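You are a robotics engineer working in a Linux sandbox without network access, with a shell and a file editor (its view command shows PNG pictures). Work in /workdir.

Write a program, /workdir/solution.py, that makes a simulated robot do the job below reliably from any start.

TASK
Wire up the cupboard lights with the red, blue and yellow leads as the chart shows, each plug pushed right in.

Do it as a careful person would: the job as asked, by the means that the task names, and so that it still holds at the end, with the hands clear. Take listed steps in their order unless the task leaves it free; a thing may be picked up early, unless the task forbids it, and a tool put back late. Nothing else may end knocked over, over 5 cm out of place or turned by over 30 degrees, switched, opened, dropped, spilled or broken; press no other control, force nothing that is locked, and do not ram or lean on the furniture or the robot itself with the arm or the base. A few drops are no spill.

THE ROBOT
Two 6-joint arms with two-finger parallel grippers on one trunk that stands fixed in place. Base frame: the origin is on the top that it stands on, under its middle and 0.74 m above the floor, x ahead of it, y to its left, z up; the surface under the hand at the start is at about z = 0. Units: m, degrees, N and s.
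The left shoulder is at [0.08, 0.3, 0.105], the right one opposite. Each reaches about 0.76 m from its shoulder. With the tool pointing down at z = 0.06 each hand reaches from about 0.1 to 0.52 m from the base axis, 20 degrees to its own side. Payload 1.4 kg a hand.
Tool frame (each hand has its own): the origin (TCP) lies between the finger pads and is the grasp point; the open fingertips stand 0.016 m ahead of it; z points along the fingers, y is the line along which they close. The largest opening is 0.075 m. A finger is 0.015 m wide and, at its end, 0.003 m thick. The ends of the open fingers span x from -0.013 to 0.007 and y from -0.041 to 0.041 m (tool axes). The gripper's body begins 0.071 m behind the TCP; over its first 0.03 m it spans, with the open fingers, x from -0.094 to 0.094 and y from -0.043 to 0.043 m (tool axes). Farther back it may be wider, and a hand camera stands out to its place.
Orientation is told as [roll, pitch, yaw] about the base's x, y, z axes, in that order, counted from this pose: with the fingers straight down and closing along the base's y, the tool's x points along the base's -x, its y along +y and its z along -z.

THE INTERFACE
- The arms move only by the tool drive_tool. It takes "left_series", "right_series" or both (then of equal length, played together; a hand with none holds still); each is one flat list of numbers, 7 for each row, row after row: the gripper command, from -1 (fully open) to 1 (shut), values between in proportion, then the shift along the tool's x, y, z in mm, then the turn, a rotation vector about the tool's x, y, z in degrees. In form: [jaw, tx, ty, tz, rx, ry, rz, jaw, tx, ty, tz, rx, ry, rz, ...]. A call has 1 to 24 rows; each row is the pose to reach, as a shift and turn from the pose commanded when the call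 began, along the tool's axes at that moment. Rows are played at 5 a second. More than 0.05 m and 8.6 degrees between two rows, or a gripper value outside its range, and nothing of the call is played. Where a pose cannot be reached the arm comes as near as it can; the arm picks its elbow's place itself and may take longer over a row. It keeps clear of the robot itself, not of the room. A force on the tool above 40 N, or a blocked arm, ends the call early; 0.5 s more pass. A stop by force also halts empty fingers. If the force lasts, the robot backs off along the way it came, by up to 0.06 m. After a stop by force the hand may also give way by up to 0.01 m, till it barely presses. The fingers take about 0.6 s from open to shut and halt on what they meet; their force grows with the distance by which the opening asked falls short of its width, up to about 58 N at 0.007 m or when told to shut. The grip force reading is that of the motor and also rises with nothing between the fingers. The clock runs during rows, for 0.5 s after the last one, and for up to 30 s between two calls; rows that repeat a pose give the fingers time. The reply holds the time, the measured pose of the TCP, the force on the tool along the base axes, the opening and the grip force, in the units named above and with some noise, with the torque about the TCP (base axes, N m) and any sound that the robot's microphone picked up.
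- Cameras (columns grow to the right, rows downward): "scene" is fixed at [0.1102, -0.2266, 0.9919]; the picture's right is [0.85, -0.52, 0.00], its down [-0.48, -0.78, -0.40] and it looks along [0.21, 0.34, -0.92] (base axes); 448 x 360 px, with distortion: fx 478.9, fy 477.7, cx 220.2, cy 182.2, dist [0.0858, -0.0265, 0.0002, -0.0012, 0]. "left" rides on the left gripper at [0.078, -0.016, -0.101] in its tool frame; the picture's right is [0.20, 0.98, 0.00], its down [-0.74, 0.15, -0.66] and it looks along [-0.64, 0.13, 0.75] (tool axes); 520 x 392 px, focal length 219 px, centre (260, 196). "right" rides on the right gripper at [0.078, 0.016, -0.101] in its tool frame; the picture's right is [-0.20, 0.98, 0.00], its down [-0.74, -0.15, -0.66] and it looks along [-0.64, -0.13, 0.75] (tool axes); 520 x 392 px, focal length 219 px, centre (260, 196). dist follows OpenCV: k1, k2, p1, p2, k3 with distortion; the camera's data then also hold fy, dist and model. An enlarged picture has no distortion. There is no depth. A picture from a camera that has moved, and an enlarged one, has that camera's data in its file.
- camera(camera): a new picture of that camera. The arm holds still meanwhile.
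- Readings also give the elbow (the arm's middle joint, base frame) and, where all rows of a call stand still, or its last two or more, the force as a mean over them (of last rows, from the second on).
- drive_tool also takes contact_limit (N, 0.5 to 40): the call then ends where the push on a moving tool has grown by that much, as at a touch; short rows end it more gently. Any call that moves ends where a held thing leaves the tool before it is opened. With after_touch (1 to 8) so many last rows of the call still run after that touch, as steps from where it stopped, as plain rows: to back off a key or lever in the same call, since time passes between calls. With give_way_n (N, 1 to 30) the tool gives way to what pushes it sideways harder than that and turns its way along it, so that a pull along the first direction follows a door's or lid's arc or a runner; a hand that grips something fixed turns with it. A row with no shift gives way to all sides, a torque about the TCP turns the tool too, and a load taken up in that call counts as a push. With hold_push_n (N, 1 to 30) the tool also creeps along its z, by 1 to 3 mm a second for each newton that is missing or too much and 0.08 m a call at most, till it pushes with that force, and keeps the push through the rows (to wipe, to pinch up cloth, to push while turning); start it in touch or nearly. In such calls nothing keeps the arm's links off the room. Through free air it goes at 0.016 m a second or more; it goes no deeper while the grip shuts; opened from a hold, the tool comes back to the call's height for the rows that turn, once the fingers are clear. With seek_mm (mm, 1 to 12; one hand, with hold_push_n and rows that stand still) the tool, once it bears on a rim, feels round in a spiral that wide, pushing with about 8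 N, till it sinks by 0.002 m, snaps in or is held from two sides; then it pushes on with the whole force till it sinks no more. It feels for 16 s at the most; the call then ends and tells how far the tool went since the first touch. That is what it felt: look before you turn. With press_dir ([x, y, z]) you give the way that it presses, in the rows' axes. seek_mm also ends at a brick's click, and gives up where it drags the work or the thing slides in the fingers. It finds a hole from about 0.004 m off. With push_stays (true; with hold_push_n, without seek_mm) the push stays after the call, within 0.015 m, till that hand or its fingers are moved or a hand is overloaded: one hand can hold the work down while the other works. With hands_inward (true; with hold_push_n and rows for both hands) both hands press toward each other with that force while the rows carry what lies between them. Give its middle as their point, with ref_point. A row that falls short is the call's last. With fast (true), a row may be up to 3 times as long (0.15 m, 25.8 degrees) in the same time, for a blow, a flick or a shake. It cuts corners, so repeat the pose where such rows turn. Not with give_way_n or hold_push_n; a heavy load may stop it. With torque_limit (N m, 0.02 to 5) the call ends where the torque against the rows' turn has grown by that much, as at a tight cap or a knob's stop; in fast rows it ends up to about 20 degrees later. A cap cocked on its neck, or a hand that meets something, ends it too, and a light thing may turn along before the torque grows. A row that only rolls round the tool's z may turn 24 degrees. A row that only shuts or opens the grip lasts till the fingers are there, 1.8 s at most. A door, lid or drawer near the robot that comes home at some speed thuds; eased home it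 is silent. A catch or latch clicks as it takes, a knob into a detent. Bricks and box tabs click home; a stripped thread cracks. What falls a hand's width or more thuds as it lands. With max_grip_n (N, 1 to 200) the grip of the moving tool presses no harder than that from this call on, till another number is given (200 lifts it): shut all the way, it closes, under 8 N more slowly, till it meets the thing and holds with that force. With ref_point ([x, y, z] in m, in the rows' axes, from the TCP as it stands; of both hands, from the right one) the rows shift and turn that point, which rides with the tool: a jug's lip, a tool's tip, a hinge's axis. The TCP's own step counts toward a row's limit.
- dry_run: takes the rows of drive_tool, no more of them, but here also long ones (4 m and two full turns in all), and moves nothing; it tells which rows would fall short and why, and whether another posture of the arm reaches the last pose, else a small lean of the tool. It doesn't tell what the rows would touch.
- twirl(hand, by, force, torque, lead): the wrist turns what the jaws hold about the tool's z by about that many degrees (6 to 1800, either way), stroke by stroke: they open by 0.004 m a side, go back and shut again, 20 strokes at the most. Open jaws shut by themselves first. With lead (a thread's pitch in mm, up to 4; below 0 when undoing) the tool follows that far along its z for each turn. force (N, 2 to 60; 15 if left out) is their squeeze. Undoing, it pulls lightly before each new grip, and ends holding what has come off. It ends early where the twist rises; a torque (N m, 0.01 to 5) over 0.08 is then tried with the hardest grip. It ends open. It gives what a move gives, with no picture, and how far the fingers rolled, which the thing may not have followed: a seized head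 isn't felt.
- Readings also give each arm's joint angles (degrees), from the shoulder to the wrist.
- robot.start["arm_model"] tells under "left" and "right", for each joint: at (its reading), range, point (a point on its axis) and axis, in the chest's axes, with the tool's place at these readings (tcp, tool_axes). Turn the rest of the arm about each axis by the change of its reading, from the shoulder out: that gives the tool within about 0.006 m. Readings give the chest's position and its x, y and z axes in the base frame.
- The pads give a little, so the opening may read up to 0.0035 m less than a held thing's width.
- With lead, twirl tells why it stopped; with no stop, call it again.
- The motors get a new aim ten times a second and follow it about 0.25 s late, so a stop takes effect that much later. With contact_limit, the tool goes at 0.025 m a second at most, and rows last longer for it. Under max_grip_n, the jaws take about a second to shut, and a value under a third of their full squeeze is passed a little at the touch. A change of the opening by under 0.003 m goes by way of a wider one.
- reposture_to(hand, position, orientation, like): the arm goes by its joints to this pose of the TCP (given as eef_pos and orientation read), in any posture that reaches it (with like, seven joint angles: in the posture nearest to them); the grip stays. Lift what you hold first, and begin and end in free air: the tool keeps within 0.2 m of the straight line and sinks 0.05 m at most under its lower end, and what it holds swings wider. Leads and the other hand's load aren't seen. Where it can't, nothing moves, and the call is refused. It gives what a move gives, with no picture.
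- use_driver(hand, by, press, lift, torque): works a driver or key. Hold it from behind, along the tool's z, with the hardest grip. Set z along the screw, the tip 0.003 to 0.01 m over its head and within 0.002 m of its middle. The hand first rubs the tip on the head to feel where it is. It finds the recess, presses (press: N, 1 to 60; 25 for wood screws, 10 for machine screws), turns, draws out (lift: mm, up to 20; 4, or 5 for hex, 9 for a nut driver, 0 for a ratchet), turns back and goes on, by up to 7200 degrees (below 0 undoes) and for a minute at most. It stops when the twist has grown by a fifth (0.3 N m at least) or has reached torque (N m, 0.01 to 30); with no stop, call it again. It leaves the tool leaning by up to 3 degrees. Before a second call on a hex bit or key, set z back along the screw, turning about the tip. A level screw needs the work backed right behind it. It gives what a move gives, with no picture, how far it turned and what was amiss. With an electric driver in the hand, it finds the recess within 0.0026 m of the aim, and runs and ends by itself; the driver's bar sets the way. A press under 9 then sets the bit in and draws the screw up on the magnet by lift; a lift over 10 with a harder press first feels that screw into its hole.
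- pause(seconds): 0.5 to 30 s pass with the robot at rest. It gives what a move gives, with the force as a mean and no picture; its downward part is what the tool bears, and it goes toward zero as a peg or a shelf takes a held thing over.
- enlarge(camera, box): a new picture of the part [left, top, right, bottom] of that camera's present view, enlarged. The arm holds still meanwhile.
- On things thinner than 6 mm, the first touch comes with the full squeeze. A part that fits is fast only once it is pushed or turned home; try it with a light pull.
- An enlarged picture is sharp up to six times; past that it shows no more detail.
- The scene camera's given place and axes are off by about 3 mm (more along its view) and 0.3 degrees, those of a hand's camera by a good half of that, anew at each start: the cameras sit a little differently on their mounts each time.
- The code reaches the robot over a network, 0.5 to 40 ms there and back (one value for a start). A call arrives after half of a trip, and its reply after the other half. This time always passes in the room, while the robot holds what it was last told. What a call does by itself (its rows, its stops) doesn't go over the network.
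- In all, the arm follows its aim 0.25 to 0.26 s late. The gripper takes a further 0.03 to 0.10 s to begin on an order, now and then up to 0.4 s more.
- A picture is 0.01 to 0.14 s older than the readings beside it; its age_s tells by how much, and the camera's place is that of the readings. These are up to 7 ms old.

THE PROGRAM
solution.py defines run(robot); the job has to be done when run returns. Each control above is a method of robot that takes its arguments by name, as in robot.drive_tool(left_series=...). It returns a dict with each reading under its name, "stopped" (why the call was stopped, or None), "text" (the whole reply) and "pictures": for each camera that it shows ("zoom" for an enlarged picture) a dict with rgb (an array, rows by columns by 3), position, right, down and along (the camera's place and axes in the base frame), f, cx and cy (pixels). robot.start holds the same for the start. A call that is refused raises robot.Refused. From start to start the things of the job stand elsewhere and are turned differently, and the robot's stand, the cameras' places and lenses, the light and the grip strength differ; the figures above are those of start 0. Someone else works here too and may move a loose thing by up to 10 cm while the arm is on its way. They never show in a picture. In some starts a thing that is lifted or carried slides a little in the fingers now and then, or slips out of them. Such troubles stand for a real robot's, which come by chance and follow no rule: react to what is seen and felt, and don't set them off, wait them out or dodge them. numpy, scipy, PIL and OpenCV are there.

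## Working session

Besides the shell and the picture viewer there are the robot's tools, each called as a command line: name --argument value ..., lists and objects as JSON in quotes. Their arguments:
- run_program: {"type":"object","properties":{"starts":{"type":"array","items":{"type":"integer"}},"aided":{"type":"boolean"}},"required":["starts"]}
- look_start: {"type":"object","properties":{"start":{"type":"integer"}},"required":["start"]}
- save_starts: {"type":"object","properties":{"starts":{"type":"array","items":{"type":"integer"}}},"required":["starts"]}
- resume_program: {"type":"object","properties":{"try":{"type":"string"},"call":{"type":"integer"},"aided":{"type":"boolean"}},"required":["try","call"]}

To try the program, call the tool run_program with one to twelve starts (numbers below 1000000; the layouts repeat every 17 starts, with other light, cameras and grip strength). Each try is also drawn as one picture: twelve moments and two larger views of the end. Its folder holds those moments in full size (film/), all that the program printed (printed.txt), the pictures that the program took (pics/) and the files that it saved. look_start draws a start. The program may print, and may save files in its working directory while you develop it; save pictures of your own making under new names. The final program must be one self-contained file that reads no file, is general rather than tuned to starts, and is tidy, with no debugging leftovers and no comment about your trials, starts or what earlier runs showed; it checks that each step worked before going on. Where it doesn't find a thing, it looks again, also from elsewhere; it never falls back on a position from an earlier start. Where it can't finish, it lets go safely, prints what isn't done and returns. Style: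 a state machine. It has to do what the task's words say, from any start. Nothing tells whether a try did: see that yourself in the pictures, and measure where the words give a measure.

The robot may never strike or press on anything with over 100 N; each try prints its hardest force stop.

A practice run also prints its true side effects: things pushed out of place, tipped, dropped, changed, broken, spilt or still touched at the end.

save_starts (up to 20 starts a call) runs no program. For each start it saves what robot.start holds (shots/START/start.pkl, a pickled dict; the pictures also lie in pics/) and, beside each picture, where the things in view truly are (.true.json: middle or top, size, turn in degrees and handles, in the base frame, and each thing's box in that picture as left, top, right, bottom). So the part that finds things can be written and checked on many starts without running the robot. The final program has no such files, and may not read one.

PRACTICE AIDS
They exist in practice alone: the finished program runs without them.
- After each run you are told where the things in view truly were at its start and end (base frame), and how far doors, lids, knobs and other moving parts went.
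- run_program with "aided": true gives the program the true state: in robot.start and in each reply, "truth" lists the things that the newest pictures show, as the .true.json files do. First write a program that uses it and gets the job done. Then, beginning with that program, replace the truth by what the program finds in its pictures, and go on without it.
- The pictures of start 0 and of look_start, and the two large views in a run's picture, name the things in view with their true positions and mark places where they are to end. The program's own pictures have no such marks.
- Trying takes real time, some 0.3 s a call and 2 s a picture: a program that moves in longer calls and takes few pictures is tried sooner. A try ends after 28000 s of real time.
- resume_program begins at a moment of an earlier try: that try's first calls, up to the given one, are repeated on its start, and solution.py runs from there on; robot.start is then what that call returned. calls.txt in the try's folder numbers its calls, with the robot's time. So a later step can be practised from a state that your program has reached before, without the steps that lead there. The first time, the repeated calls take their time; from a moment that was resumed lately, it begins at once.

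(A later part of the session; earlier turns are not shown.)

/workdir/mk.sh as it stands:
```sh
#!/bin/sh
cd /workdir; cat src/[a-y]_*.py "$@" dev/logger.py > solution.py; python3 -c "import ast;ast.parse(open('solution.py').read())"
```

run_program --starts '[136,137,138,139,140,141,142,143,144,145,146,147]'

```text
start 136: the program ran to its end; ended at 388 s after 401 calls; force stops 0; side effects: none; picture: runs/021_start136/film.png
truly, at the start (base frame, m): red link lead middle [0.28, 0.033, 0.003]; red plug middle [0.332, 0.148, 0.007], turned -128.0 degrees; red plug middle [0.347, -0.076, 0.007], turned 162.0 degrees; blue link lead middle [0.248, -0.019, 0.005]; blue plug middle [0.319, 0.006, 0.007], turned 162.0 degrees; blue plug middle [0.28, -0.089, 0.007], turned 50.0 degrees; yellow link lead middle [0.2, 0.052, 0.002]; yellow plug middle [0.249, 0.312, 0.007], turned -137.0 degrees; yellow plug middle [0.333, -0.174, 0.007], turned 161.0 degrees; steel face plate middle [0.472, -0.297, 0.04], turned -92.0 degrees; orange cross screwdriver middle [0.341, 0.395, 0.093], turned 0.0 degrees; grid frame middle [0.297, -0.297, 0.04], turned -88.0 degrees; brown fuse carrier middle [0.457, -0.421, 0.016], turned -90.0 degrees; red fuse carrier middle [0.457, -0.465, 0.016], turned -90.0 degrees; brown fuse carrier middle [0.513, -0.465, 0.016], turned -90.0 degrees; white fuse module middle [0.302, -0.528, 0.018], turned -85.0 degrees
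truly, at the end (base frame, m): red link lead middle [0.292, 0.066, 0.024]; red plug middle [0.362, 0.151, 0.031], turned -123.0 degrees; red plug middle [0.362, -0.017, 0.031], turned 117.0 degrees; blue link lead middle [0.302, -0.108, 0.027]; blue plug middle [0.362, -0.081, 0.031], turned 114.0 degrees; blue plug middle [0.362, -0.135, 0.031], turned 133.0 degrees; yellow link lead middle [0.255, 0.062, 0.01]; yellow plug middle [0.362, 0.298, 0.031], turned -95.0 degrees; yellow plug middle [0.362, -0.171, 0.031], turned 101.0 degrees; orange cross screwdriver middle [0.341, 0.395, 0.093], turned 0.0 degrees; hinge screw middle [0.28, 0.395, 0.018], turned 0.0 degrees; grid frame middle [0.297, -0.297, 0.04], turned -88.0 degrees; steel face plate middle [0.472, -0.297, 0.04], turned -92.0 degrees; brown fuse carrier middle [0.457, -0.421, 0.016], turned -90.0 degrees; red fuse carrier middle [0.513, -0.421, 0.016], turned -90.0 degrees; red fuse carrier middle [0.457, -0.465, 0.016], turned -90.0 degrees
All six plugs are pushed right in.

start 137: the program ran to its end; ended at 421 s after 653 calls; force stops 0; side effects: none; picture: runs/021_start137/film.png
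truly, at the start (base frame, m): red link lead middle [0.24, 0.025, 0.006]; red plug middle [0.299, 0.137, 0.007], turned -64.0 degrees; red plug middle [0.301, -0.087, 0.007], turned 155.0 degrees; blue link lead middle [0.248, -0.089, 0.005]; blue plug middle [0.301, -0.037, 0.007], turned -173.0 degrees; blue plug middle [0.308, -0.14, 0.007], turned 173.0 degrees; yellow link lead middle [0.25, 0.011, 0.002]; yellow plug middle [0.284, 0.274, 0.007], turned -114.0 degrees; yellow plug middle [0.396, -0.206, 0.007], turned 143.0 degrees; steel face plate middle [0.472, -0.297, 0.04], turned -92.0 degrees; orange cross screwdriver middle [0.341, 0.395, 0.093], turned 0.0 degrees; grid frame middle [0.297, -0.297, 0.04], turned -88.0 degrees; brown fuse carrier middle [0.457, -0.421, 0.016], turned -90.0 degrees; hinge screw middle [0.28, 0.395, 0.018], turned 0.0 degrees; red fuse carrier middle [0.513, -0.421, 0.016], turned -90.0 degrees; red fuse carrier middle [0.457, -0.465, 0.016], turned -90.0 degrees
truly, at the end (base frame, m): red link lead middle [0.292, 0.066, 0.025]; red plug middle [0.362, 0.151, 0.032], turned -126.0 degrees; red plug middle [0.361, -0.017, 0.032], turned 149.0 degrees; blue link lead middle [0.302, -0.107, 0.027]; blue plug middle [0.362, -0.081, 0.031], turned 109.0 degrees; blue plug middle [0.362, -0.135, 0.031], turned 120.0 degrees; yellow link lead middle [0.255, 0.061, 0.011]; yellow plug middle [0.362, 0.298, 0.031], turned -116.0 degrees; yellow plug middle [0.361, -0.171, 0.032], turned 125.0 degrees; orange cross screwdriver middle [0.341, 0.395, 0.093], turned 0.0 degrees; grid frame middle [0.297, -0.297, 0.04], turned -88.0 degrees; hinge screw middle [0.28, 0.395, 0.018], turned 0.0 degrees; steel face plate middle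 [0.472, -0.297, 0.04], turned -92.0 degrees; brown fuse carrier middle [0.457, -0.421, 0.016], turned -90.0 degrees; red fuse carrier middle [0.513, -0.421, 0.016], turned -90.0 degrees; red fuse carrier middle [0.457, -0.465, 0.016], turned -90.0 degrees
All six plugs are pushed right in.

start 138: the program ran to its end; ended at 426 s after 437 calls; force stops 0; side effects: none; picture: runs/021_start138/film.png
truly, at the start (base frame, m): red link lead middle [0.232, 0.146, 0.003]; red plug middle [0.311, 0.245, 0.007], turned -149.0 degrees; red plug middle [0.271, 0.024, 0.007], turned 133.0 degrees; blue link lead middle [0.225, -0.092, 0.003]; blue plug middle [0.282, -0.043, 0.007], turned -143.0 degrees; blue plug middle [0.281, -0.145, 0.007], turned 137.0 degrees; yellow link lead middle [0.217, 0.05, 0.002]; yellow plug middle [0.334, 0.288, 0.007], turned -153.0 degrees; yellow plug middle [0.285, -0.203, 0.007], turned 146.0 degrees; steel face plate middle [0.472, -0.297, 0.04], turned -92.0 degrees; orange cross screwdriver middle [0.341, 0.395, 0.093], turned 0.0 degrees; grid frame middle [0.297, -0.297, 0.04], turned -88.0 degrees; brown fuse carrier middle [0.457, -0.421, 0.016], turned -90.0 degrees; red fuse carrier middle [0.457, -0.465, 0.016], turned -90.0 degrees; brown fuse carrier middle [0.513, -0.465, 0.016], turned -90.0 degrees; wiring chart middle [0.63, 0.12, 0.133], turned -94.0 degrees
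truly, at the end (base frame, m): red link lead middle [0.292, 0.066, 0.025]; red plug middle [0.362, 0.151, 0.032], turned -125.0 degrees; red plug middle [0.362, -0.017, 0.032], turned 154.0 degrees; blue link lead middle [0.302, -0.108, 0.028]; blue plug middle [0.362, -0.081, 0.031], turned 121.0 degrees; blue plug middle [0.362, -0.135, 0.032], turned 137.0 degrees; yellow link lead middle [0.255, 0.062, 0.011]; yellow plug middle [0.362, 0.298, 0.031], turned -115.0 degrees; yellow plug middle [0.362, -0.171, 0.031], turned 141.0 degrees; orange cross screwdriver middle [0.341, 0.395, 0.093], turned 0.0 degrees; hinge screw middle [0.28, 0.395, 0.018], turned 0.0 degrees; grid frame middle [0.297, -0.297, 0.04], turned -88.0 degrees; steel face plate middle [0.472, -0.297, 0.04], turned -92.0 degrees; brown fuse carrier middle [0.457, -0.421, 0.016], turned -90.0 degrees; red fuse carrier middle [0.513, -0.421, 0.016], turned -90.0 degrees; red fuse carrier middle [0.457, -0.465, 0.016], turned -90.0 degrees
All six plugs are pushed right in.

start 139: the program ran to its end; ended at 411 s after 434 calls; force stops 0; side effects: none; picture: runs/021_start139/film.png
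truly, at the start (base frame, m): red link lead middle [0.207, 0.022, 0.003]; red plug middle [0.246, 0.142, 0.007], turned -148.0 degrees; red plug middle [0.285, -0.079, 0.007], turned 147.0 degrees; blue link lead middle [0.269, 0.006, 0.003]; blue plug middle [0.313, 0.067, 0.007], turned -130.0 degrees; blue plug middle [0.335, -0.034, 0.007], turned 150.0 degrees; yellow link lead middle [0.194, 0.085, 0.002]; yellow plug middle [0.32, 0.318, 0.007], turned -149.0 degrees; yellow plug middle [0.253, -0.171, 0.007], turned 137.0 degrees; steel face plate middle [0.472, -0.297, 0.04], turned -92.0 degrees; orange cross screwdriver middle [0.341, 0.395, 0.093], turned 0.0 degrees; grid frame middle [0.297, -0.297, 0.04], turned -88.0 degrees; brown fuse carrier middle [0.457, -0.421, 0.016], turned -90.0 degrees; hinge screw middle [0.28, 0.395, 0.018], turned 0.0 degrees; red fuse carrier middle [0.457, -0.465, 0.016], turned -90.0 degrees; brown fuse carrier middle [0.513, -0.465, 0.016], turned -90.0 degrees
truly, at the end (base frame, m): red link lead middle [0.291, 0.065, 0.025]; red plug middle [0.36, 0.15, 0.032], turned 164.0 degrees; red plug middle [0.362, -0.017, 0.032], turned 152.0 degrees; blue link lead middle [0.302, -0.107, 0.027]; blue plug middle [0.362, -0.081, 0.031], turned 119.0 degrees; blue plug middle [0.362, -0.135, 0.031], turned 129.0 degrees; yellow link lead middle [0.256, 0.064, 0.01]; yellow plug middle [0.362, 0.298, 0.031], turned -138.0 degrees; yellow plug middle [0.362, -0.171, 0.031], turned 115.0 degrees; orange cross screwdriver middle [0.341, 0.395, 0.093], turned 0.0 degrees; hinge screw middle [0.28, 0.395, 0.018], turned 0.0 degrees; grid frame middle [0.297, -0.297, 0.04], turned -88.0 degrees; steel face plate middle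 [0.472, -0.297, 0.04], turned -92.0 degrees; brown fuse carrier middle [0.457, -0.421, 0.016], turned -90.0 degrees; red fuse carrier middle [0.513, -0.421, 0.016], turned -90.0 degrees; red fuse carrier middle [0.457, -0.465, 0.016], turned -90.0 degrees
All six plugs are pushed right in.

start 140: the program ran to its end; ended at 522 s after 538 calls; force stops 0; side effects: none; picture: runs/021_start140/film.png
truly, at the start (base frame, m): red link lead middle [0.26, 0.144, 0.003]; red plug middle [0.344, 0.238, 0.007], turned -173.0 degrees; red plug middle [0.291, 0.02, 0.007], turned 140.0 degrees; blue link lead middle [0.257, -0.044, 0.005]; blue plug middle [0.331, -0.039, 0.007], turned 157.0 degrees; blue plug middle [0.271, -0.119, 0.007], turned 88.0 degrees; yellow link lead middle [0.298, 0.111, 0.002]; yellow plug middle [0.436, 0.337, 0.007], turned -148.0 degrees; yellow plug middle [0.347, -0.148, 0.007], turned -122.0 degrees; steel face plate middle [0.472, -0.297, 0.04], turned -92.0 degrees; orange cross screwdriver middle [0.341, 0.395, 0.093], turned 0.0 degrees; grid frame middle [0.297, -0.297, 0.04], turned -88.0 degrees; brown fuse carrier middle [0.457, -0.421, 0.016], turned -90.0 degrees; red fuse carrier middle [0.457, -0.465, 0.016], turned -90.0 degrees; brown fuse carrier middle [0.513, -0.465, 0.016], turned -90.0 degrees; wiring chart middle [0.605, 0.13, 0.133], turned -89.0 degrees
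truly, at the end (base frame, m): red link lead middle [0.292, 0.066, 0.023]; red plug middle [0.362, 0.151, 0.031], turned -116.0 degrees; red plug middle [0.362, -0.017, 0.031], turned 145.0 degrees; blue link lead middle [0.302, -0.107, 0.027]; blue plug middle [0.362, -0.081, 0.031], turned 93.0 degrees; blue plug middle [0.362, -0.135, 0.031], turned -160.0 degrees; yellow link lead middle [0.272, 0.081, 0.009]; yellow plug middle [0.362, 0.298, 0.032], turned -120.0 degrees; yellow plug middle [0.362, -0.17, 0.031], turned 86.0 degrees; orange cross screwdriver middle [0.341, 0.395, 0.093], turned 0.0 degrees; grid frame middle [0.297, -0.297, 0.04], turned -88.0 degrees; hinge screw middle [0.28, 0.395, 0.018], turned 0.0 degrees; steel face plate middle [0.472, -0.297, 0.04], turned -92.0 degrees; brown fuse carrier middle [0.457, -0.421, 0.016], turned -90.0 degrees; red fuse carrier middle [0.513, -0.421, 0.016], turned -90.0 degrees; red fuse carrier middle [0.457, -0.465, 0.016], turned -90.0 degrees
All six plugs are pushed right in.

start 141: the program ran to its end; ended at 442 s after 453 calls; force stops 0; side effects: none; picture: runs/021_start141/film.png
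truly, at the start (base frame, m): red link lead middle [0.201, 0.147, 0.003]; red plug middle [0.281, 0.244, 0.007], turned -151.0 degrees; red plug middle [0.238, 0.024, 0.007], turned 135.0 degrees; blue link lead middle [0.265, 0.072, 0.003]; blue plug middle [0.331, 0.107, 0.007], turned -160.0 degrees; blue plug middle [0.307, 0.007, 0.007], turned 128.0 degrees; yellow link lead middle [0.19, 0.059, 0.002]; yellow plug middle [0.243, 0.319, 0.007], turned -138.0 degrees; yellow plug middle [0.32, -0.169, 0.007], turned 161.0 degrees; steel face plate middle [0.472, -0.297, 0.04], turned -92.0 degrees; orange cross screwdriver middle [0.341, 0.395, 0.093], turned 0.0 degrees; grid frame middle [0.297, -0.297, 0.04], turned -88.0 degrees; brown fuse carrier middle [0.457, -0.421, 0.016], turned -90.0 degrees; red fuse carrier middle [0.457, -0.465, 0.016], turned -90.0 degrees; brown fuse carrier middle [0.513, -0.465, 0.016], turned -90.0 degrees; white fuse module middle [0.302, -0.528, 0.018], turned -85.0 degrees
truly, at the end (base frame, m): red link lead middle [0.292, 0.066, 0.024]; red plug middle [0.362, 0.151, 0.031], turned -130.0 degrees; red plug middle [0.362, -0.017, 0.031], turned 127.0 degrees; blue link lead middle [0.302, -0.107, 0.028]; blue plug middle [0.362, -0.081, 0.032], turned 126.0 degrees; blue plug middle [0.362, -0.135, 0.032], turned 131.0 degrees; yellow link lead middle [0.254, 0.062, 0.01]; yellow plug middle [0.362, 0.298, 0.031], turned -91.0 degrees; yellow plug middle [0.362, -0.171, 0.031], turned 127.0 degrees; orange cross screwdriver middle [0.341, 0.395, 0.093], turned 0.0 degrees; grid frame middle [0.297, -0.297, 0.04], turned -88.0 degrees; hinge screw middle [0.28, 0.395, 0.018], turned 0.0 degrees; steel face plate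 middle [0.472, -0.297, 0.04], turned -92.0 degrees; brown fuse carrier middle [0.457, -0.421, 0.016], turned -90.0 degrees; red fuse carrier middle [0.513, -0.421, 0.016], turned -90.0 degrees; red fuse carrier middle [0.457, -0.465, 0.016], turned -90.0 degrees
All six plugs are pushed right in.

start 142: the program ran to its end; ended at 359 s after 382 calls; force stops 0; side effects: none; picture: runs/021_start142/film.png
truly, at the start (base frame, m): red link lead middle [0.262, 0.148, 0.003]; red plug middle [0.343, 0.244, 0.007], turned -151.0 degrees; red plug middle [0.298, 0.024, 0.007], turned 135.0 degrees; blue link lead middle [0.237, -0.083, 0.003]; blue plug middle [0.3, -0.043, 0.007], turned -152.0 degrees; blue plug middle [0.284, -0.144, 0.007], turned 129.0 degrees; yellow link lead middle [0.177, 0.013, 0.002]; yellow plug middle [0.249, 0.267, 0.007], turned -142.0 degrees; steel face plate middle [0.472, -0.297, 0.04], turned -92.0 degrees; orange cross screwdriver middle [0.341, 0.395, 0.093], turned 0.0 degrees; grid frame middle [0.297, -0.297, 0.04], turned -88.0 degrees; brown fuse carrier middle [0.457, -0.421, 0.016], turned -90.0 degrees; red fuse carrier middle [0.457, -0.465, 0.016], turned -90.0 degrees; brown fuse carrier middle [0.513, -0.465, 0.016], turned -90.0 degrees; wiring chart middle [0.615, 0.19, 0.133], turned -96.0 degrees; white fuse module middle [0.302, -0.528, 0.018], turned -85.0 degrees
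truly, at the end (base frame, m): red link lead middle [0.292, 0.066, 0.024]; red plug middle [0.362, 0.151, 0.032], turned -132.0 degrees; red plug middle [0.362, -0.017, 0.031], turned 127.0 degrees; blue link lead middle [0.302, -0.107, 0.028]; blue plug middle [0.362, -0.081, 0.031], turned 130.0 degrees; blue plug middle [0.361, -0.135, 0.032], turned 168.0 degrees; yellow link lead middle [0.255, 0.065, 0.01]; yellow plug middle [0.362, 0.298, 0.031], turned -111.0 degrees; yellow plug middle [0.362, -0.171, 0.031], turned 165.0 degrees; orange cross screwdriver middle [0.341, 0.395, 0.093], turned 0.0 degrees; hinge screw middle [0.28, 0.395, 0.018], turned 0.0 degrees; grid frame middle [0.297, -0.297, 0.04], turned -88.0 degrees; steel face plate middle [0.472, -0.297, 0.04], turned -92.0 degrees; brown fuse carrier middle [0.457, -0.421, 0.016], turned -90.0 degrees; wiring chart middle [0.615, 0.19, 0.133], turned -96.0 degrees; red fuse carrier middle [0.513, -0.421, 0.016], turned -90.0 degrees
All six plugs are pushed right in.

start 143: the program ran to its end; ended at 424 s after 427 calls; force stops 0; side effects: none; picture: runs/021_start143/film.png
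truly, at the start (base frame, m): red link lead middle [0.216, 0.002, 0.003]; red plug middle [0.236, 0.127, 0.007], turned -169.0 degrees; red plug middle [0.309, -0.086, 0.007], turned 168.0 degrees; blue link lead middle [0.234, -0.099, 0.004]; blue plug middle [0.273, -0.035, 0.007], turned -159.0 degrees; blue plug middle [0.303, -0.134, 0.007], turned 95.0 degrees; yellow link lead middle [0.191, 0.07, 0.002]; yellow plug middle [0.276, 0.322, 0.007], turned -134.0 degrees; yellow plug middle [0.298, -0.171, 0.007], turned 157.0 degrees; steel face plate middle [0.472, -0.297, 0.04], turned -92.0 degrees; orange cross screwdriver middle [0.341, 0.395, 0.093], turned 0.0 degrees; grid frame middle [0.297, -0.297, 0.04], turned -88.0 degrees; brown fuse carrier middle [0.457, -0.421, 0.016], turned -90.0 degrees; red fuse carrier middle [0.457, -0.465, 0.016], turned -90.0 degrees; brown fuse carrier middle [0.513, -0.465, 0.016], turned -90.0 degrees; wiring chart middle [0.615, 0.087, 0.133], turned -93.0 degrees
truly, at the end (base frame, m): red link lead middle [0.292, 0.066, 0.024]; red plug middle [0.361, 0.151, 0.032], turned -150.0 degrees; red plug middle [0.362, -0.017, 0.031], turned 62.0 degrees; blue link lead middle [0.302, -0.108, 0.027]; blue plug middle [0.362, -0.081, 0.031], turned 128.0 degrees; blue plug middle [0.362, -0.135, 0.031], turned 125.0 degrees; yellow link lead middle [0.255, 0.064, 0.01]; yellow plug middle [0.362, 0.298, 0.031], turned -104.0 degrees; yellow plug middle [0.362, -0.171, 0.031], turned 106.0 degrees; orange cross screwdriver middle [0.341, 0.395, 0.093], turned 0.0 degrees; grid frame middle [0.297, -0.297, 0.04], turned -88.0 degrees; hinge screw middle [0.28, 0.395, 0.018], turned 0.0 degrees; steel face plate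 middle [0.472, -0.297, 0.04], turned -92.0 degrees; brown fuse carrier middle [0.457, -0.421, 0.016], turned -90.0 degrees; red fuse carrier middle [0.513, -0.421, 0.016], turned -90.0 degrees; red fuse carrier middle [0.457, -0.465, 0.016], turned -90.0 degrees
All six plugs are pushed right in.

start 144: the program ran to its end; ended at 448 s after 439 calls; force stops 0; side effects: none; picture: runs/021_start144/film.png
truly, at the start (base frame, m): red link lead middle [0.255, 0.166, 0.003]; red plug middle [0.343, 0.255, 0.007], turned -153.0 degrees; red plug middle [0.28, 0.04, 0.007], turned 128.0 degrees; blue link lead middle [0.264, -0.082, 0.003]; blue plug middle [0.323, -0.035, 0.007], turned -145.0 degrees; blue plug middle [0.318, -0.138, 0.007], turned 134.0 degrees; yellow link lead middle [0.253, 0.154, 0.003]; yellow plug middle [0.4, 0.394, 0.007], turned -175.0 degrees; yellow plug middle [0.287, -0.086, 0.007], turned 164.0 degrees; steel face plate middle [0.472, -0.297, 0.04], turned -92.0 degrees; orange cross screwdriver middle [0.341, 0.395, 0.093], turned 0.0 degrees; grid frame middle [0.297, -0.297, 0.04], turned -88.0 degrees; brown fuse carrier middle [0.457, -0.421, 0.016], turned -90.0 degrees; red fuse carrier middle [0.457, -0.465, 0.016], turned -90.0 degrees; brown fuse carrier middle [0.513, -0.465, 0.016], turned -90.0 degrees; white fuse module middle [0.302, -0.528, 0.018], turned -85.0 degrees
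truly, at the end (base frame, m): red link lead middle [0.292, 0.066, 0.024]; red plug middle [0.362, 0.151, 0.031], turned -124.0 degrees; red plug middle [0.362, -0.017, 0.031], turned 119.0 degrees; blue link lead middle [0.302, -0.107, 0.028]; blue plug middle [0.362, -0.081, 0.031], turned 124.0 degrees; blue plug middle [0.361, -0.135, 0.032], turned 142.0 degrees; yellow link lead middle [0.261, 0.045, 0.011]; yellow plug middle [0.362, 0.298, 0.031], turned -123.0 degrees; yellow plug middle [0.362, -0.171, 0.031], turned 114.0 degrees; orange cross screwdriver middle [0.341, 0.395, 0.093], turned 0.0 degrees; grid frame middle [0.297, -0.297, 0.04], turned -88.0 degrees; hinge screw middle [0.28, 0.395, 0.018], turned 0.0 degrees; steel face plate middle [0.472, -0.297, 0.04], turned -92.0 degrees; brown fuse carrier middle [0.457, -0.421, 0.016], turned -90.0 degrees; red fuse carrier middle [0.513, -0.421, 0.016], turned -90.0 degrees; red fuse carrier middle [0.457, -0.465, 0.016], turned -90.0 degrees
All six plugs are pushed right in.

start 145: the program ran to its end; ended at 526 s after 769 calls; force stops 0; side effects: none; picture: runs/021_start145/film.png
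truly, at the start (base frame, m): red link lead middle [0.239, -0.017, 0.004]; red plug middle [0.233, 0.108, 0.007], turned -42.0 degrees; red plug middle [0.35, -0.084, 0.007], turned -176.0 degrees; blue link lead middle [0.253, -0.083, 0.005]; blue plug middle [0.3, -0.024, 0.007], turned -165.0 degrees; blue plug middle [0.317, -0.126, 0.007], turned 93.0 degrees; yellow link lead middle [0.288, -0.003, 0.002]; yellow plug middle [0.348, 0.255, 0.007], turned -129.0 degrees; yellow plug middle [0.413, -0.234, 0.007], turned 150.0 degrees; steel face plate middle [0.472, -0.297, 0.04], turned -92.0 degrees; orange cross screwdriver middle [0.341, 0.395, 0.093], turned 0.0 degrees; grid frame middle [0.297, -0.297, 0.04], turned -88.0 degrees; brown fuse carrier middle [0.457, -0.421, 0.016], turned -90.0 degrees; red fuse carrier middle [0.513, -0.421, 0.016], turned -90.0 degrees; red fuse carrier middle [0.457, -0.465, 0.016], turned -90.0 degrees; brown fuse carrier middle [0.513, -0.465, 0.016], turned -90.0 degrees
truly, at the end (base frame, m): red link lead middle [0.292, 0.066, 0.025]; red plug middle [0.361, 0.151, 0.032], turned -143.0 degrees; red plug middle [0.362, -0.017, 0.031], turned 132.0 degrees; blue link lead middle [0.302, -0.107, 0.028]; blue plug middle [0.361, -0.081, 0.031], turned 124.0 degrees; blue plug middle [0.362, -0.135, 0.032], turned 166.0 degrees; yellow link lead middle [0.257, 0.058, 0.01]; yellow plug middle [0.362, 0.298, 0.031], turned -117.0 degrees; yellow plug middle [0.362, -0.171, 0.031], turned 97.0 degrees; orange cross screwdriver middle [0.341, 0.395, 0.093], turned 0.0 degrees; grid frame middle [0.297, -0.297, 0.04], turned -88.0 degrees; hinge screw middle [0.28, 0.395, 0.018], turned 0.0 degrees; steel face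 plate middle [0.472, -0.297, 0.04], turned -92.0 degrees; brown fuse carrier middle [0.457, -0.421, 0.016], turned -90.0 degrees; red fuse carrier middle [0.513, -0.421, 0.016], turned -90.0 degrees; red fuse carrier middle [0.457, -0.465, 0.016], turned -90.0 degrees
All six plugs are pushed right in.

start 146: the program ran to its end; ended at 379 s after 542 calls; force stops 0; side effects: none; picture: runs/021_start146/film.png
truly, at the start (base frame, m): red link lead middle [0.156, 0.136, 0.003]; red plug middle [0.236, 0.233, 0.007], turned -9.0 degrees; red plug middle [0.193, 0.013, 0.007], turned 133.0 degrees; blue link lead middle [0.226, -0.013, 0.003]; blue plug middle [0.283, 0.036, 0.007], turned -14.0 degrees; blue plug middle [0.282, -0.067, 0.007], turned 65.0 degrees; yellow link lead middle [0.219, 0.042, 0.004]; yellow plug middle [0.274, 0.289, 0.007], turned -9.0 degrees; yellow plug middle [0.293, -0.204, 0.007], turned 16.0 degrees; steel face plate middle [0.422, -0.297, 0.04], turned -92.0 degrees; brown fuse carrier middle [0.407, -0.421, 0.016], turned -90.0 degrees; grid frame middle [0.247, -0.297, 0.04], turned -88.0 degrees; red fuse carrier middle [0.463, -0.421, 0.016], turned -90.0 degrees; red fuse carrier middle [0.407, -0.465, 0.016], turned -90.0 degrees; wiring chart middle [0.567, 0.167, 0.133], turned -87.0 degrees; brown fuse carrier middle [0.463, -0.465, 0.016], turned -90.0 degrees
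truly, at the end (base frame, m): red link lead middle [0.242, 0.068, 0.022]; red plug middle [0.311, 0.151, 0.032], turned -134.0 degrees; red plug middle [0.311, -0.017, 0.032], turned -177.0 degrees; blue link lead middle [0.251, -0.107, 0.029]; blue plug middle [0.312, -0.081, 0.032], turned 144.0 degrees; blue plug middle [0.311, -0.135, 0.032], turned 178.0 degrees; yellow link lead middle [0.252, 0.06, 0.019]; yellow plug middle [0.312, 0.298, 0.032], turned -147.0 degrees; yellow plug middle [0.312, -0.171, 0.031], turned 118.0 degrees; orange cross screwdriver middle [0.291, 0.395, 0.093], turned 0.0 degrees; grid frame middle [0.247, -0.297, 0.04], turned -88.0 degrees; hinge screw middle [0.23, 0.395, 0.018], turned 0.0 degrees; steel face plate middle [0.422, -0.297, 0.04], turned -92.0 degrees; brown fuse carrier middle [0.407, -0.421, 0.016], turned -90.0 degrees; red fuse carrier middle [0.463, -0.421, 0.016], turned -90.0 degrees; red fuse carrier middle [0.407, -0.465, 0.016], turned -90.0 degrees
All six plugs are pushed right in.

start 147: the program ran to its end; ended at 393 s after 406 calls; force stops 0; side effects: none; picture: runs/021_start147/film.png
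truly, at the start (base frame, m): red link lead middle [0.225, 0.156, 0.003]; red plug middle [0.281, 0.269, 0.007], turned 62.0 degrees; red plug middle [0.289, 0.044, 0.007], turned -16.0 degrees; blue link lead middle [0.248, -0.088, 0.003]; blue plug middle [0.306, -0.04, 0.007], turned -24.0 degrees; blue plug middle [0.302, -0.143, 0.007], turned -7.0 degrees; yellow link lead middle [0.273, 0.048, 0.007]; yellow plug middle [0.35, 0.288, 0.007], turned 129.0 degrees; yellow plug middle [0.369, -0.205, 0.007], turned -34.0 degrees; steel face plate middle [0.472, -0.297, 0.04], turned -92.0 degrees; orange cross screwdriver middle [0.341, 0.395, 0.093], turned 0.0 degrees; grid frame middle [0.297, -0.297, 0.04], turned -88.0 degrees; brown fuse carrier middle [0.457, -0.421, 0.016], turned -90.0 degrees; red fuse carrier middle [0.457, -0.465, 0.016], turned -90.0 degrees; brown fuse carrier middle [0.513, -0.465, 0.016], turned -90.0 degrees; wiring chart middle [0.616, 0.096, 0.133], turned -101.0 degrees
truly, at the end (base frame, m): red link lead middle [0.292, 0.067, 0.025]; red plug middle [0.361, 0.151, 0.032], turned -151.0 degrees; red plug middle [0.361, -0.017, 0.032], turned 138.0 degrees; blue link lead middle [0.302, -0.107, 0.028]; blue plug middle [0.362, -0.081, 0.031], turned 134.0 degrees; blue plug middle [0.362, -0.135, 0.032], turned 149.0 degrees; yellow link lead middle [0.258, 0.071, 0.013]; yellow plug middle [0.362, 0.298, 0.031], turned -123.0 degrees; yellow plug middle [0.362, -0.171, 0.031], turned 126.0 degrees; orange cross screwdriver middle [0.341, 0.395, 0.093], turned 0.0 degrees; grid frame middle [0.297, -0.297, 0.04], turned -88.0 degrees; hinge screw middle [0.28, 0.395, 0.018], turned 0.0 degrees; steel face plate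 middle [0.472, -0.297, 0.04], turned -92.0 degrees; brown fuse carrier middle [0.457, -0.421, 0.016], turned -90.0 degrees; red fuse carrier middle [0.513, -0.421, 0.016], turned -90.0 degrees; red fuse carrier middle [0.457, -0.465, 0.016], turned -90.0 degrees
All six plugs are pushed right in.
```

```bash
cd /workdir && ls runs/021_start139 runs/021_start139/film; ls runs/021_start139/pics | grep png | tail -40; tail -50 runs/021_start139/calls.txt | cut -c1-220; cat runs/021_start139/printed.txt
```

```text
runs/021_start139:
calls.txt
film
film.png
pics
printed.txt
solution.py

runs/021_start139/film:
00_0s.png
01_22s.png
02_45s.png
03_71s.png
04_95s.png
05_121s.png
06_145s.png
07_181s.png
08_225s.png
09_281s.png
10_347s.png
11_411s.png
380_right.png
383_right.png
385_right.png
387_right.png
391_right.png
392_zoom.png
396_left.png
398_right.png
404_left.png
406_left.png
408_left.png
410_zoom.png
412_left.png
414_left.png
415_zoom.png
417_left.png
419_left.png
420_zoom.png
422_left.png
424_left.png
427_left.png
429_left.png
431_left.png
433_left.png
435_left.png
437_left.png
441_left.png
442_zoom.png
451_right.png
452_zoom.png
454_right.png
455_zoom.png
457_right.png
458_zoom.png
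460_right.png
461_zoom.png
467_left.png
468_zoom.png
470_left.png
471_zoom.png
385 364.3 s camera
386 366.1 s drive_tool
387 366.1 s camera
388 367.8 s drive_tool
389 367.8 s camera
390 369.5 s drive_tool
391 369.5 s camera
392 371.3 s drive_tool
393 371.3 s camera
394 373.0 s drive_tool
395 373.0 s camera
396 374.8 s drive_tool
397 374.8 s camera
398 376.7 s drive_tool
399 378.0 s drive_tool
400 379.7 s drive_tool
401 379.7 s camera
402 379.8 s enlarge
403 380.9 s drive_tool
404 382.4 s drive_tool
405 383.5 s drive_tool
406 385.0 s drive_tool
407 386.5 s drive_tool
408 388.2 s drive_tool
409 390.2 s drive_tool
410 390.2 s camera
411 390.2 s enlarge
412 391.5 s drive_tool
413 391.5 s camera
414 391.6 s enlarge
415 393.1 s drive_tool
416 393.1 s camera
417 393.2 s enlarge
418 394.7 s drive_tool
419 394.7 s camera
420 394.8 s enlarge
421 395.9 s drive_tool
422 397.4 s drive_tool
423 399.5 s drive_tool
424 401.2 s drive_tool
425 403.2 s drive_tool
426 403.2 s camera
427 403.2 s enlarge
428 405.1 s drive_tool
429 405.1 s camera
430 405.2 s enlarge
431 406.3 s drive_tool
432 408.1 s drive_tool
433 409.1 s drive_tool
434 410.7 s drive_tool
All six plugs are pushed right in.
```

View /workdir/runs/021_start139/film.png

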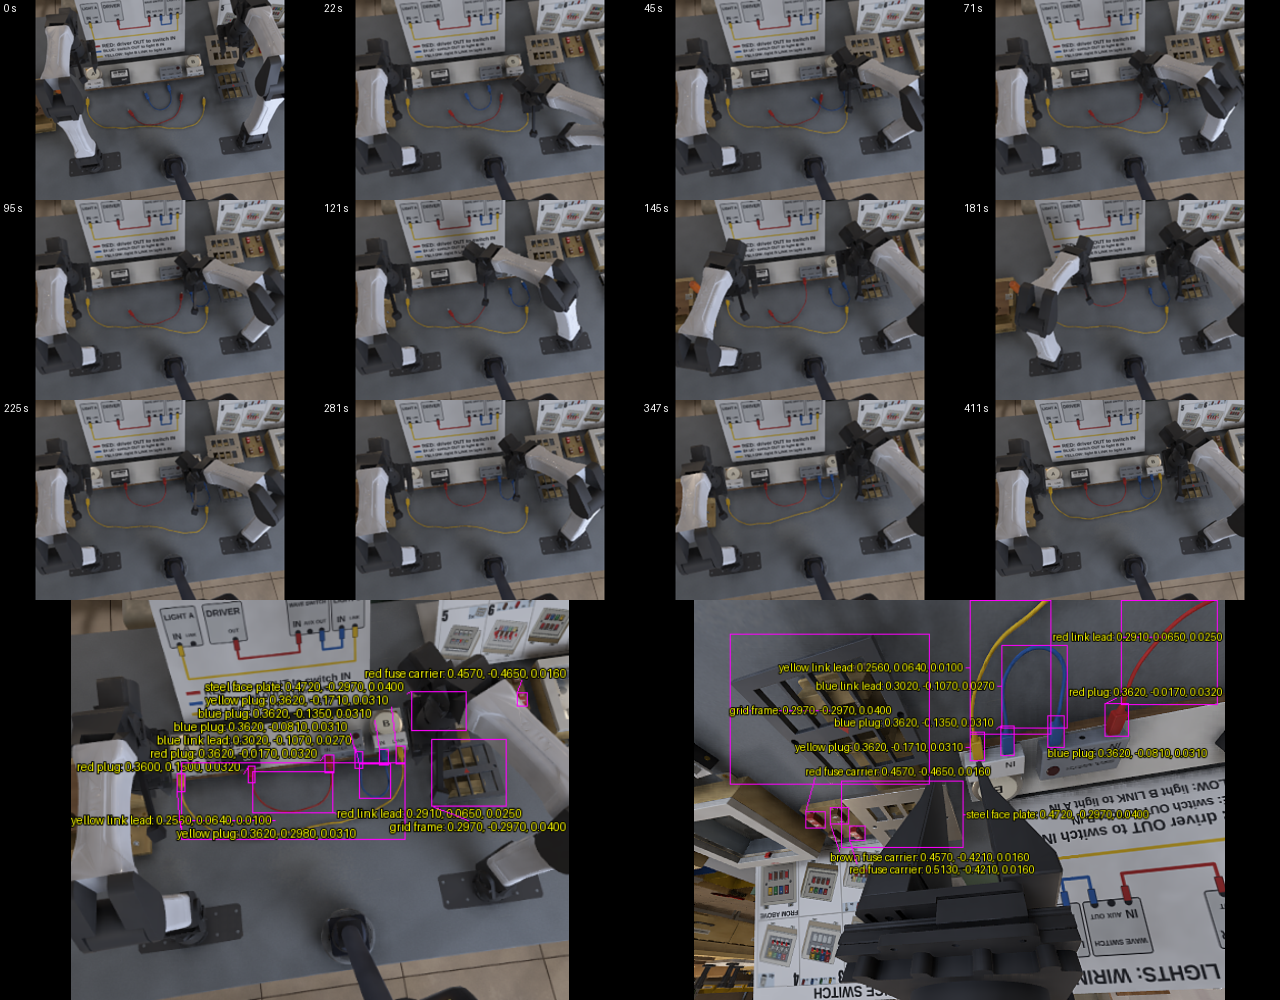

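```bash
cd /workdir && python3 - <<'E'
import glob,cv2,numpy as np
ims=[]
for s in (139,141,143,136):
    z=sorted(glob.glob(f'runs/021_start{s}/pics/*_zoom.png'))
    print(s,z[-2], len(z))
    im=cv2.imread(z[-2]); cv2.putText(im,f'{s}',(5,20),0,.7,(0,255,255),2); ims.append(cv2.resize(im,(640,482),interpolation=cv2.INTER_CUBIC))
cv2.imwrite('v/a.png',np.vstack([np.hstack(ims[:2]),np.hstack(ims[2:])]))
E
ls runs/021_start139/pics | grep zoom.png | tr '\n' ' '
```

```text
139 runs/021_start139/pics/468_zoom.png 36
141 runs/021_start141/pics/488_zoom.png 34
143 runs/021_start143/pics/462_zoom.png 34
136 runs/021_start136/pics/435_zoom.png 32
021_zoom.png 047_zoom.png 098_zoom.png 121_zoom.png 127_zoom.png 132_zoom.png 154_zoom.png 177_zoom.png 183_zoom.png 188_zoom.png 213_zoom.png 216_zoom.png 223_zoom.png 241_zoom.png 260_zoom.png 265_zoom.png 270_zoom.png 293_zoom.png 311_zoom.png 316_zoom.png 321_zoom.png 344_zoom.png 362_zoom.png 367_zoom.png 372_zoom.png 392_zoom.png 410_zoom.png 415_zoom.png 420_zoom.png 442_zoom.png 452_zoom.png 455_zoom.png 458_zoom.png 461_zoom.png 468_zoom.png 471_zoom.png 
```

View /workdir/v/a.png

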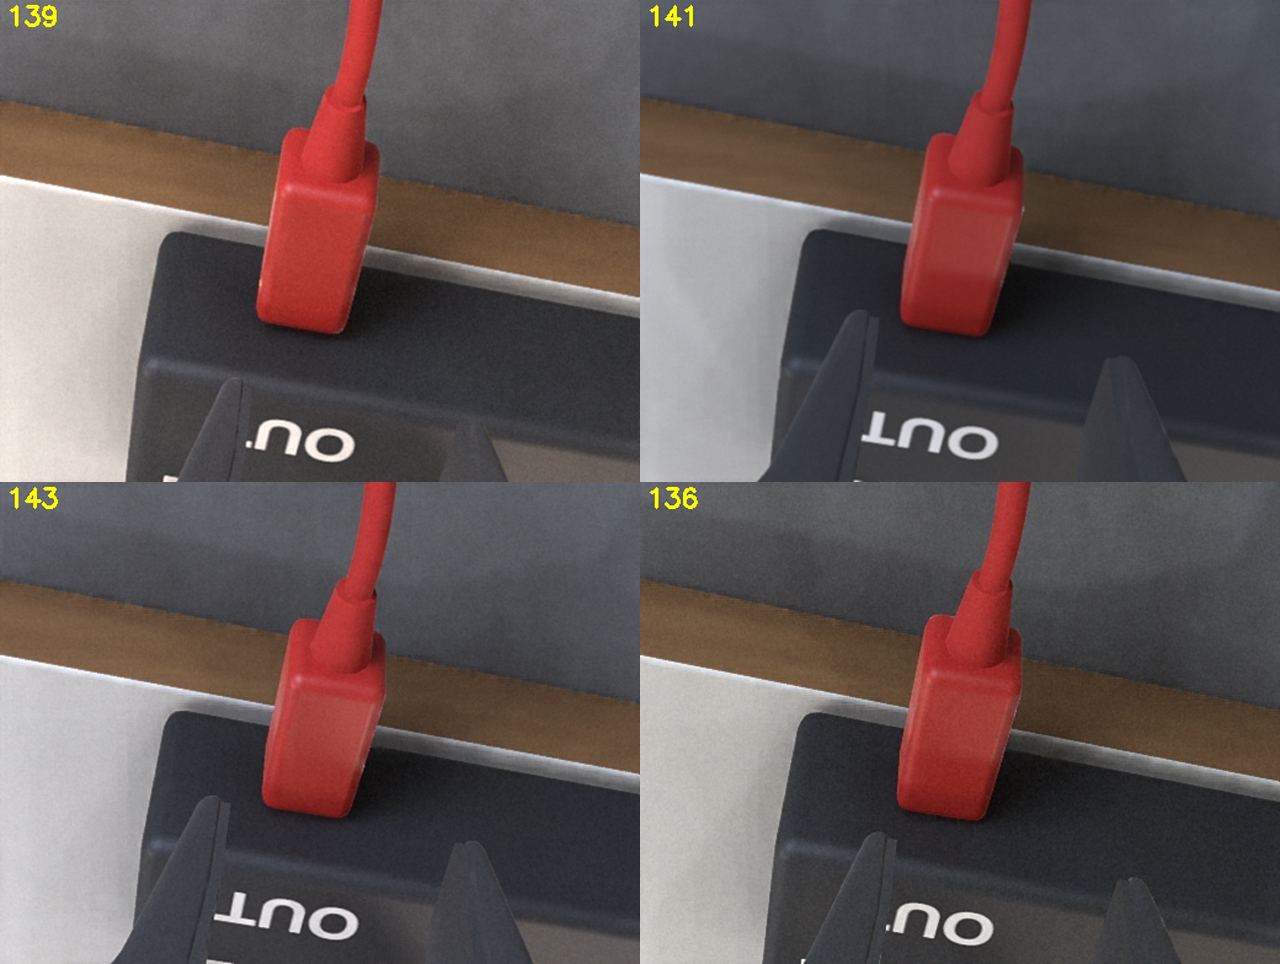

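```bash
cd /workdir && ./mk.sh && cat dev/tr.sh && sed -n 20,60p dev/lib.py
```

```text
#!/bin/sh
# tr.sh run from to
awk -v a=$2 -v b=$3 '$1>=a && $1<=b' /workdir/runs/$1/trace.txt | cut -c1-${4:-190}
    while len(ims)%cols: ims.append(ims[0]*0)
    cv2.imwrite(out,np.vstack([np.hstack(ims[i:i+cols]) for i in range(0,len(ims),cols)])[...,::-1])
def label(im,t):
    im=np.ascontiguousarray(im[::-1,::-1]); cv2.putText(im,str(t),(4,16),0,.55,(0,255,0),1); return im
class Run:
    def __init__(s,run):
        s.d='/workdir/runs/'+run; s.log=pickle.load(open(s.d+'/log.pkl','rb')); s.notes=pickle.load(open(s.d+'/notes.pkl','rb'))
        s.N={n['call']:n for n in s.notes if 'pose' in n}
        files=sorted((f for f in glob.glob(s.d+'/pics/*.png') if not f.split('/')[-1].startswith('000')),key=lambda f:int(f.split('/')[-1].split('_')[0]))
        s.file=dict(zip([i for i,(n,k,o) in enumerate(s.log) if n in('camera','enlarge')],files))
    def picture(s,c):
        return dict(list(s.log[c][2]['pictures'].values())[0],rgb=np.ascontiguousarray(cv2.imread(s.file[c])[...,::-1]))
    def view(s,c): return View(s.picture(c),Pose(*s.N[c]['pose']))
    def truth(s,c,what='plug'):
        base=Pose(*s.N[c]['base']); return [(t['name'],np.round(base@np.array(t['centre'])/MM),t.get('tilt')) for t in s.log[c][2].get('truth',[]) if what in t['name']]
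```

run_program --starts '[139]' --aided true

```text
start 139: the program ran to its end; ended at 447 s after 482 calls; force stops 0; side effects: none; picture: runs/022_start139/film.png
truly, at the start (base frame, m): red link lead middle [0.207, 0.022, 0.003]; red plug middle [0.246, 0.142, 0.007], turned -148.0 degrees; red plug middle [0.285, -0.079, 0.007], turned 147.0 degrees; blue link lead middle [0.269, 0.006, 0.003]; blue plug middle [0.313, 0.067, 0.007], turned -130.0 degrees; blue plug middle [0.335, -0.034, 0.007], turned 150.0 degrees; yellow link lead middle [0.194, 0.085, 0.002]; yellow plug middle [0.32, 0.318, 0.007], turned -149.0 degrees; yellow plug middle [0.253, -0.171, 0.007], turned 137.0 degrees; steel face plate middle [0.472, -0.297, 0.04], turned -92.0 degrees; orange cross screwdriver middle [0.341, 0.395, 0.093], turned 0.0 degrees; grid frame middle [0.297, -0.297, 0.04], turned -88.0 degrees; brown fuse carrier middle [0.457, -0.421, 0.016], turned -90.0 degrees; hinge screw middle [0.28, 0.395, 0.018], turned 0.0 degrees; red fuse carrier middle [0.457, -0.465, 0.016], turned -90.0 degrees; brown fuse carrier middle [0.513, -0.465, 0.016], turned -90.0 degrees
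truly, at the end (base frame, m): red link lead middle [0.292, 0.066, 0.023]; red plug middle [0.361, 0.151, 0.031], turned -109.0 degrees; red plug middle [0.362, -0.017, 0.031], turned 143.0 degrees; blue link lead middle [0.302, -0.107, 0.027]; blue plug middle [0.362, -0.081, 0.031], turned 121.0 degrees; blue plug middle [0.362, -0.135, 0.031], turned 111.0 degrees; yellow link lead middle [0.257, 0.064, 0.01]; yellow plug middle [0.362, 0.298, 0.032], turned 176.0 degrees; yellow plug middle [0.362, -0.171, 0.031], turned 88.0 degrees; orange cross screwdriver middle [0.341, 0.395, 0.093], turned 0.0 degrees; grid frame middle [0.297, -0.297, 0.04], turned -88.0 degrees; hinge screw middle [0.28, 0.395, 0.018], turned 0.0 degrees; steel face plate middle [0.472, -0.297, 0.04], turned -92.0 degrees; brown fuse carrier middle [0.457, -0.421, 0.016], turned -90.0 degrees; red fuse carrier middle [0.513, -0.421, 0.016], turned -90.0 degrees; red fuse carrier middle [0.457, -0.465, 0.016], turned -90.0 degrees
All six plugs are pushed right in.
```

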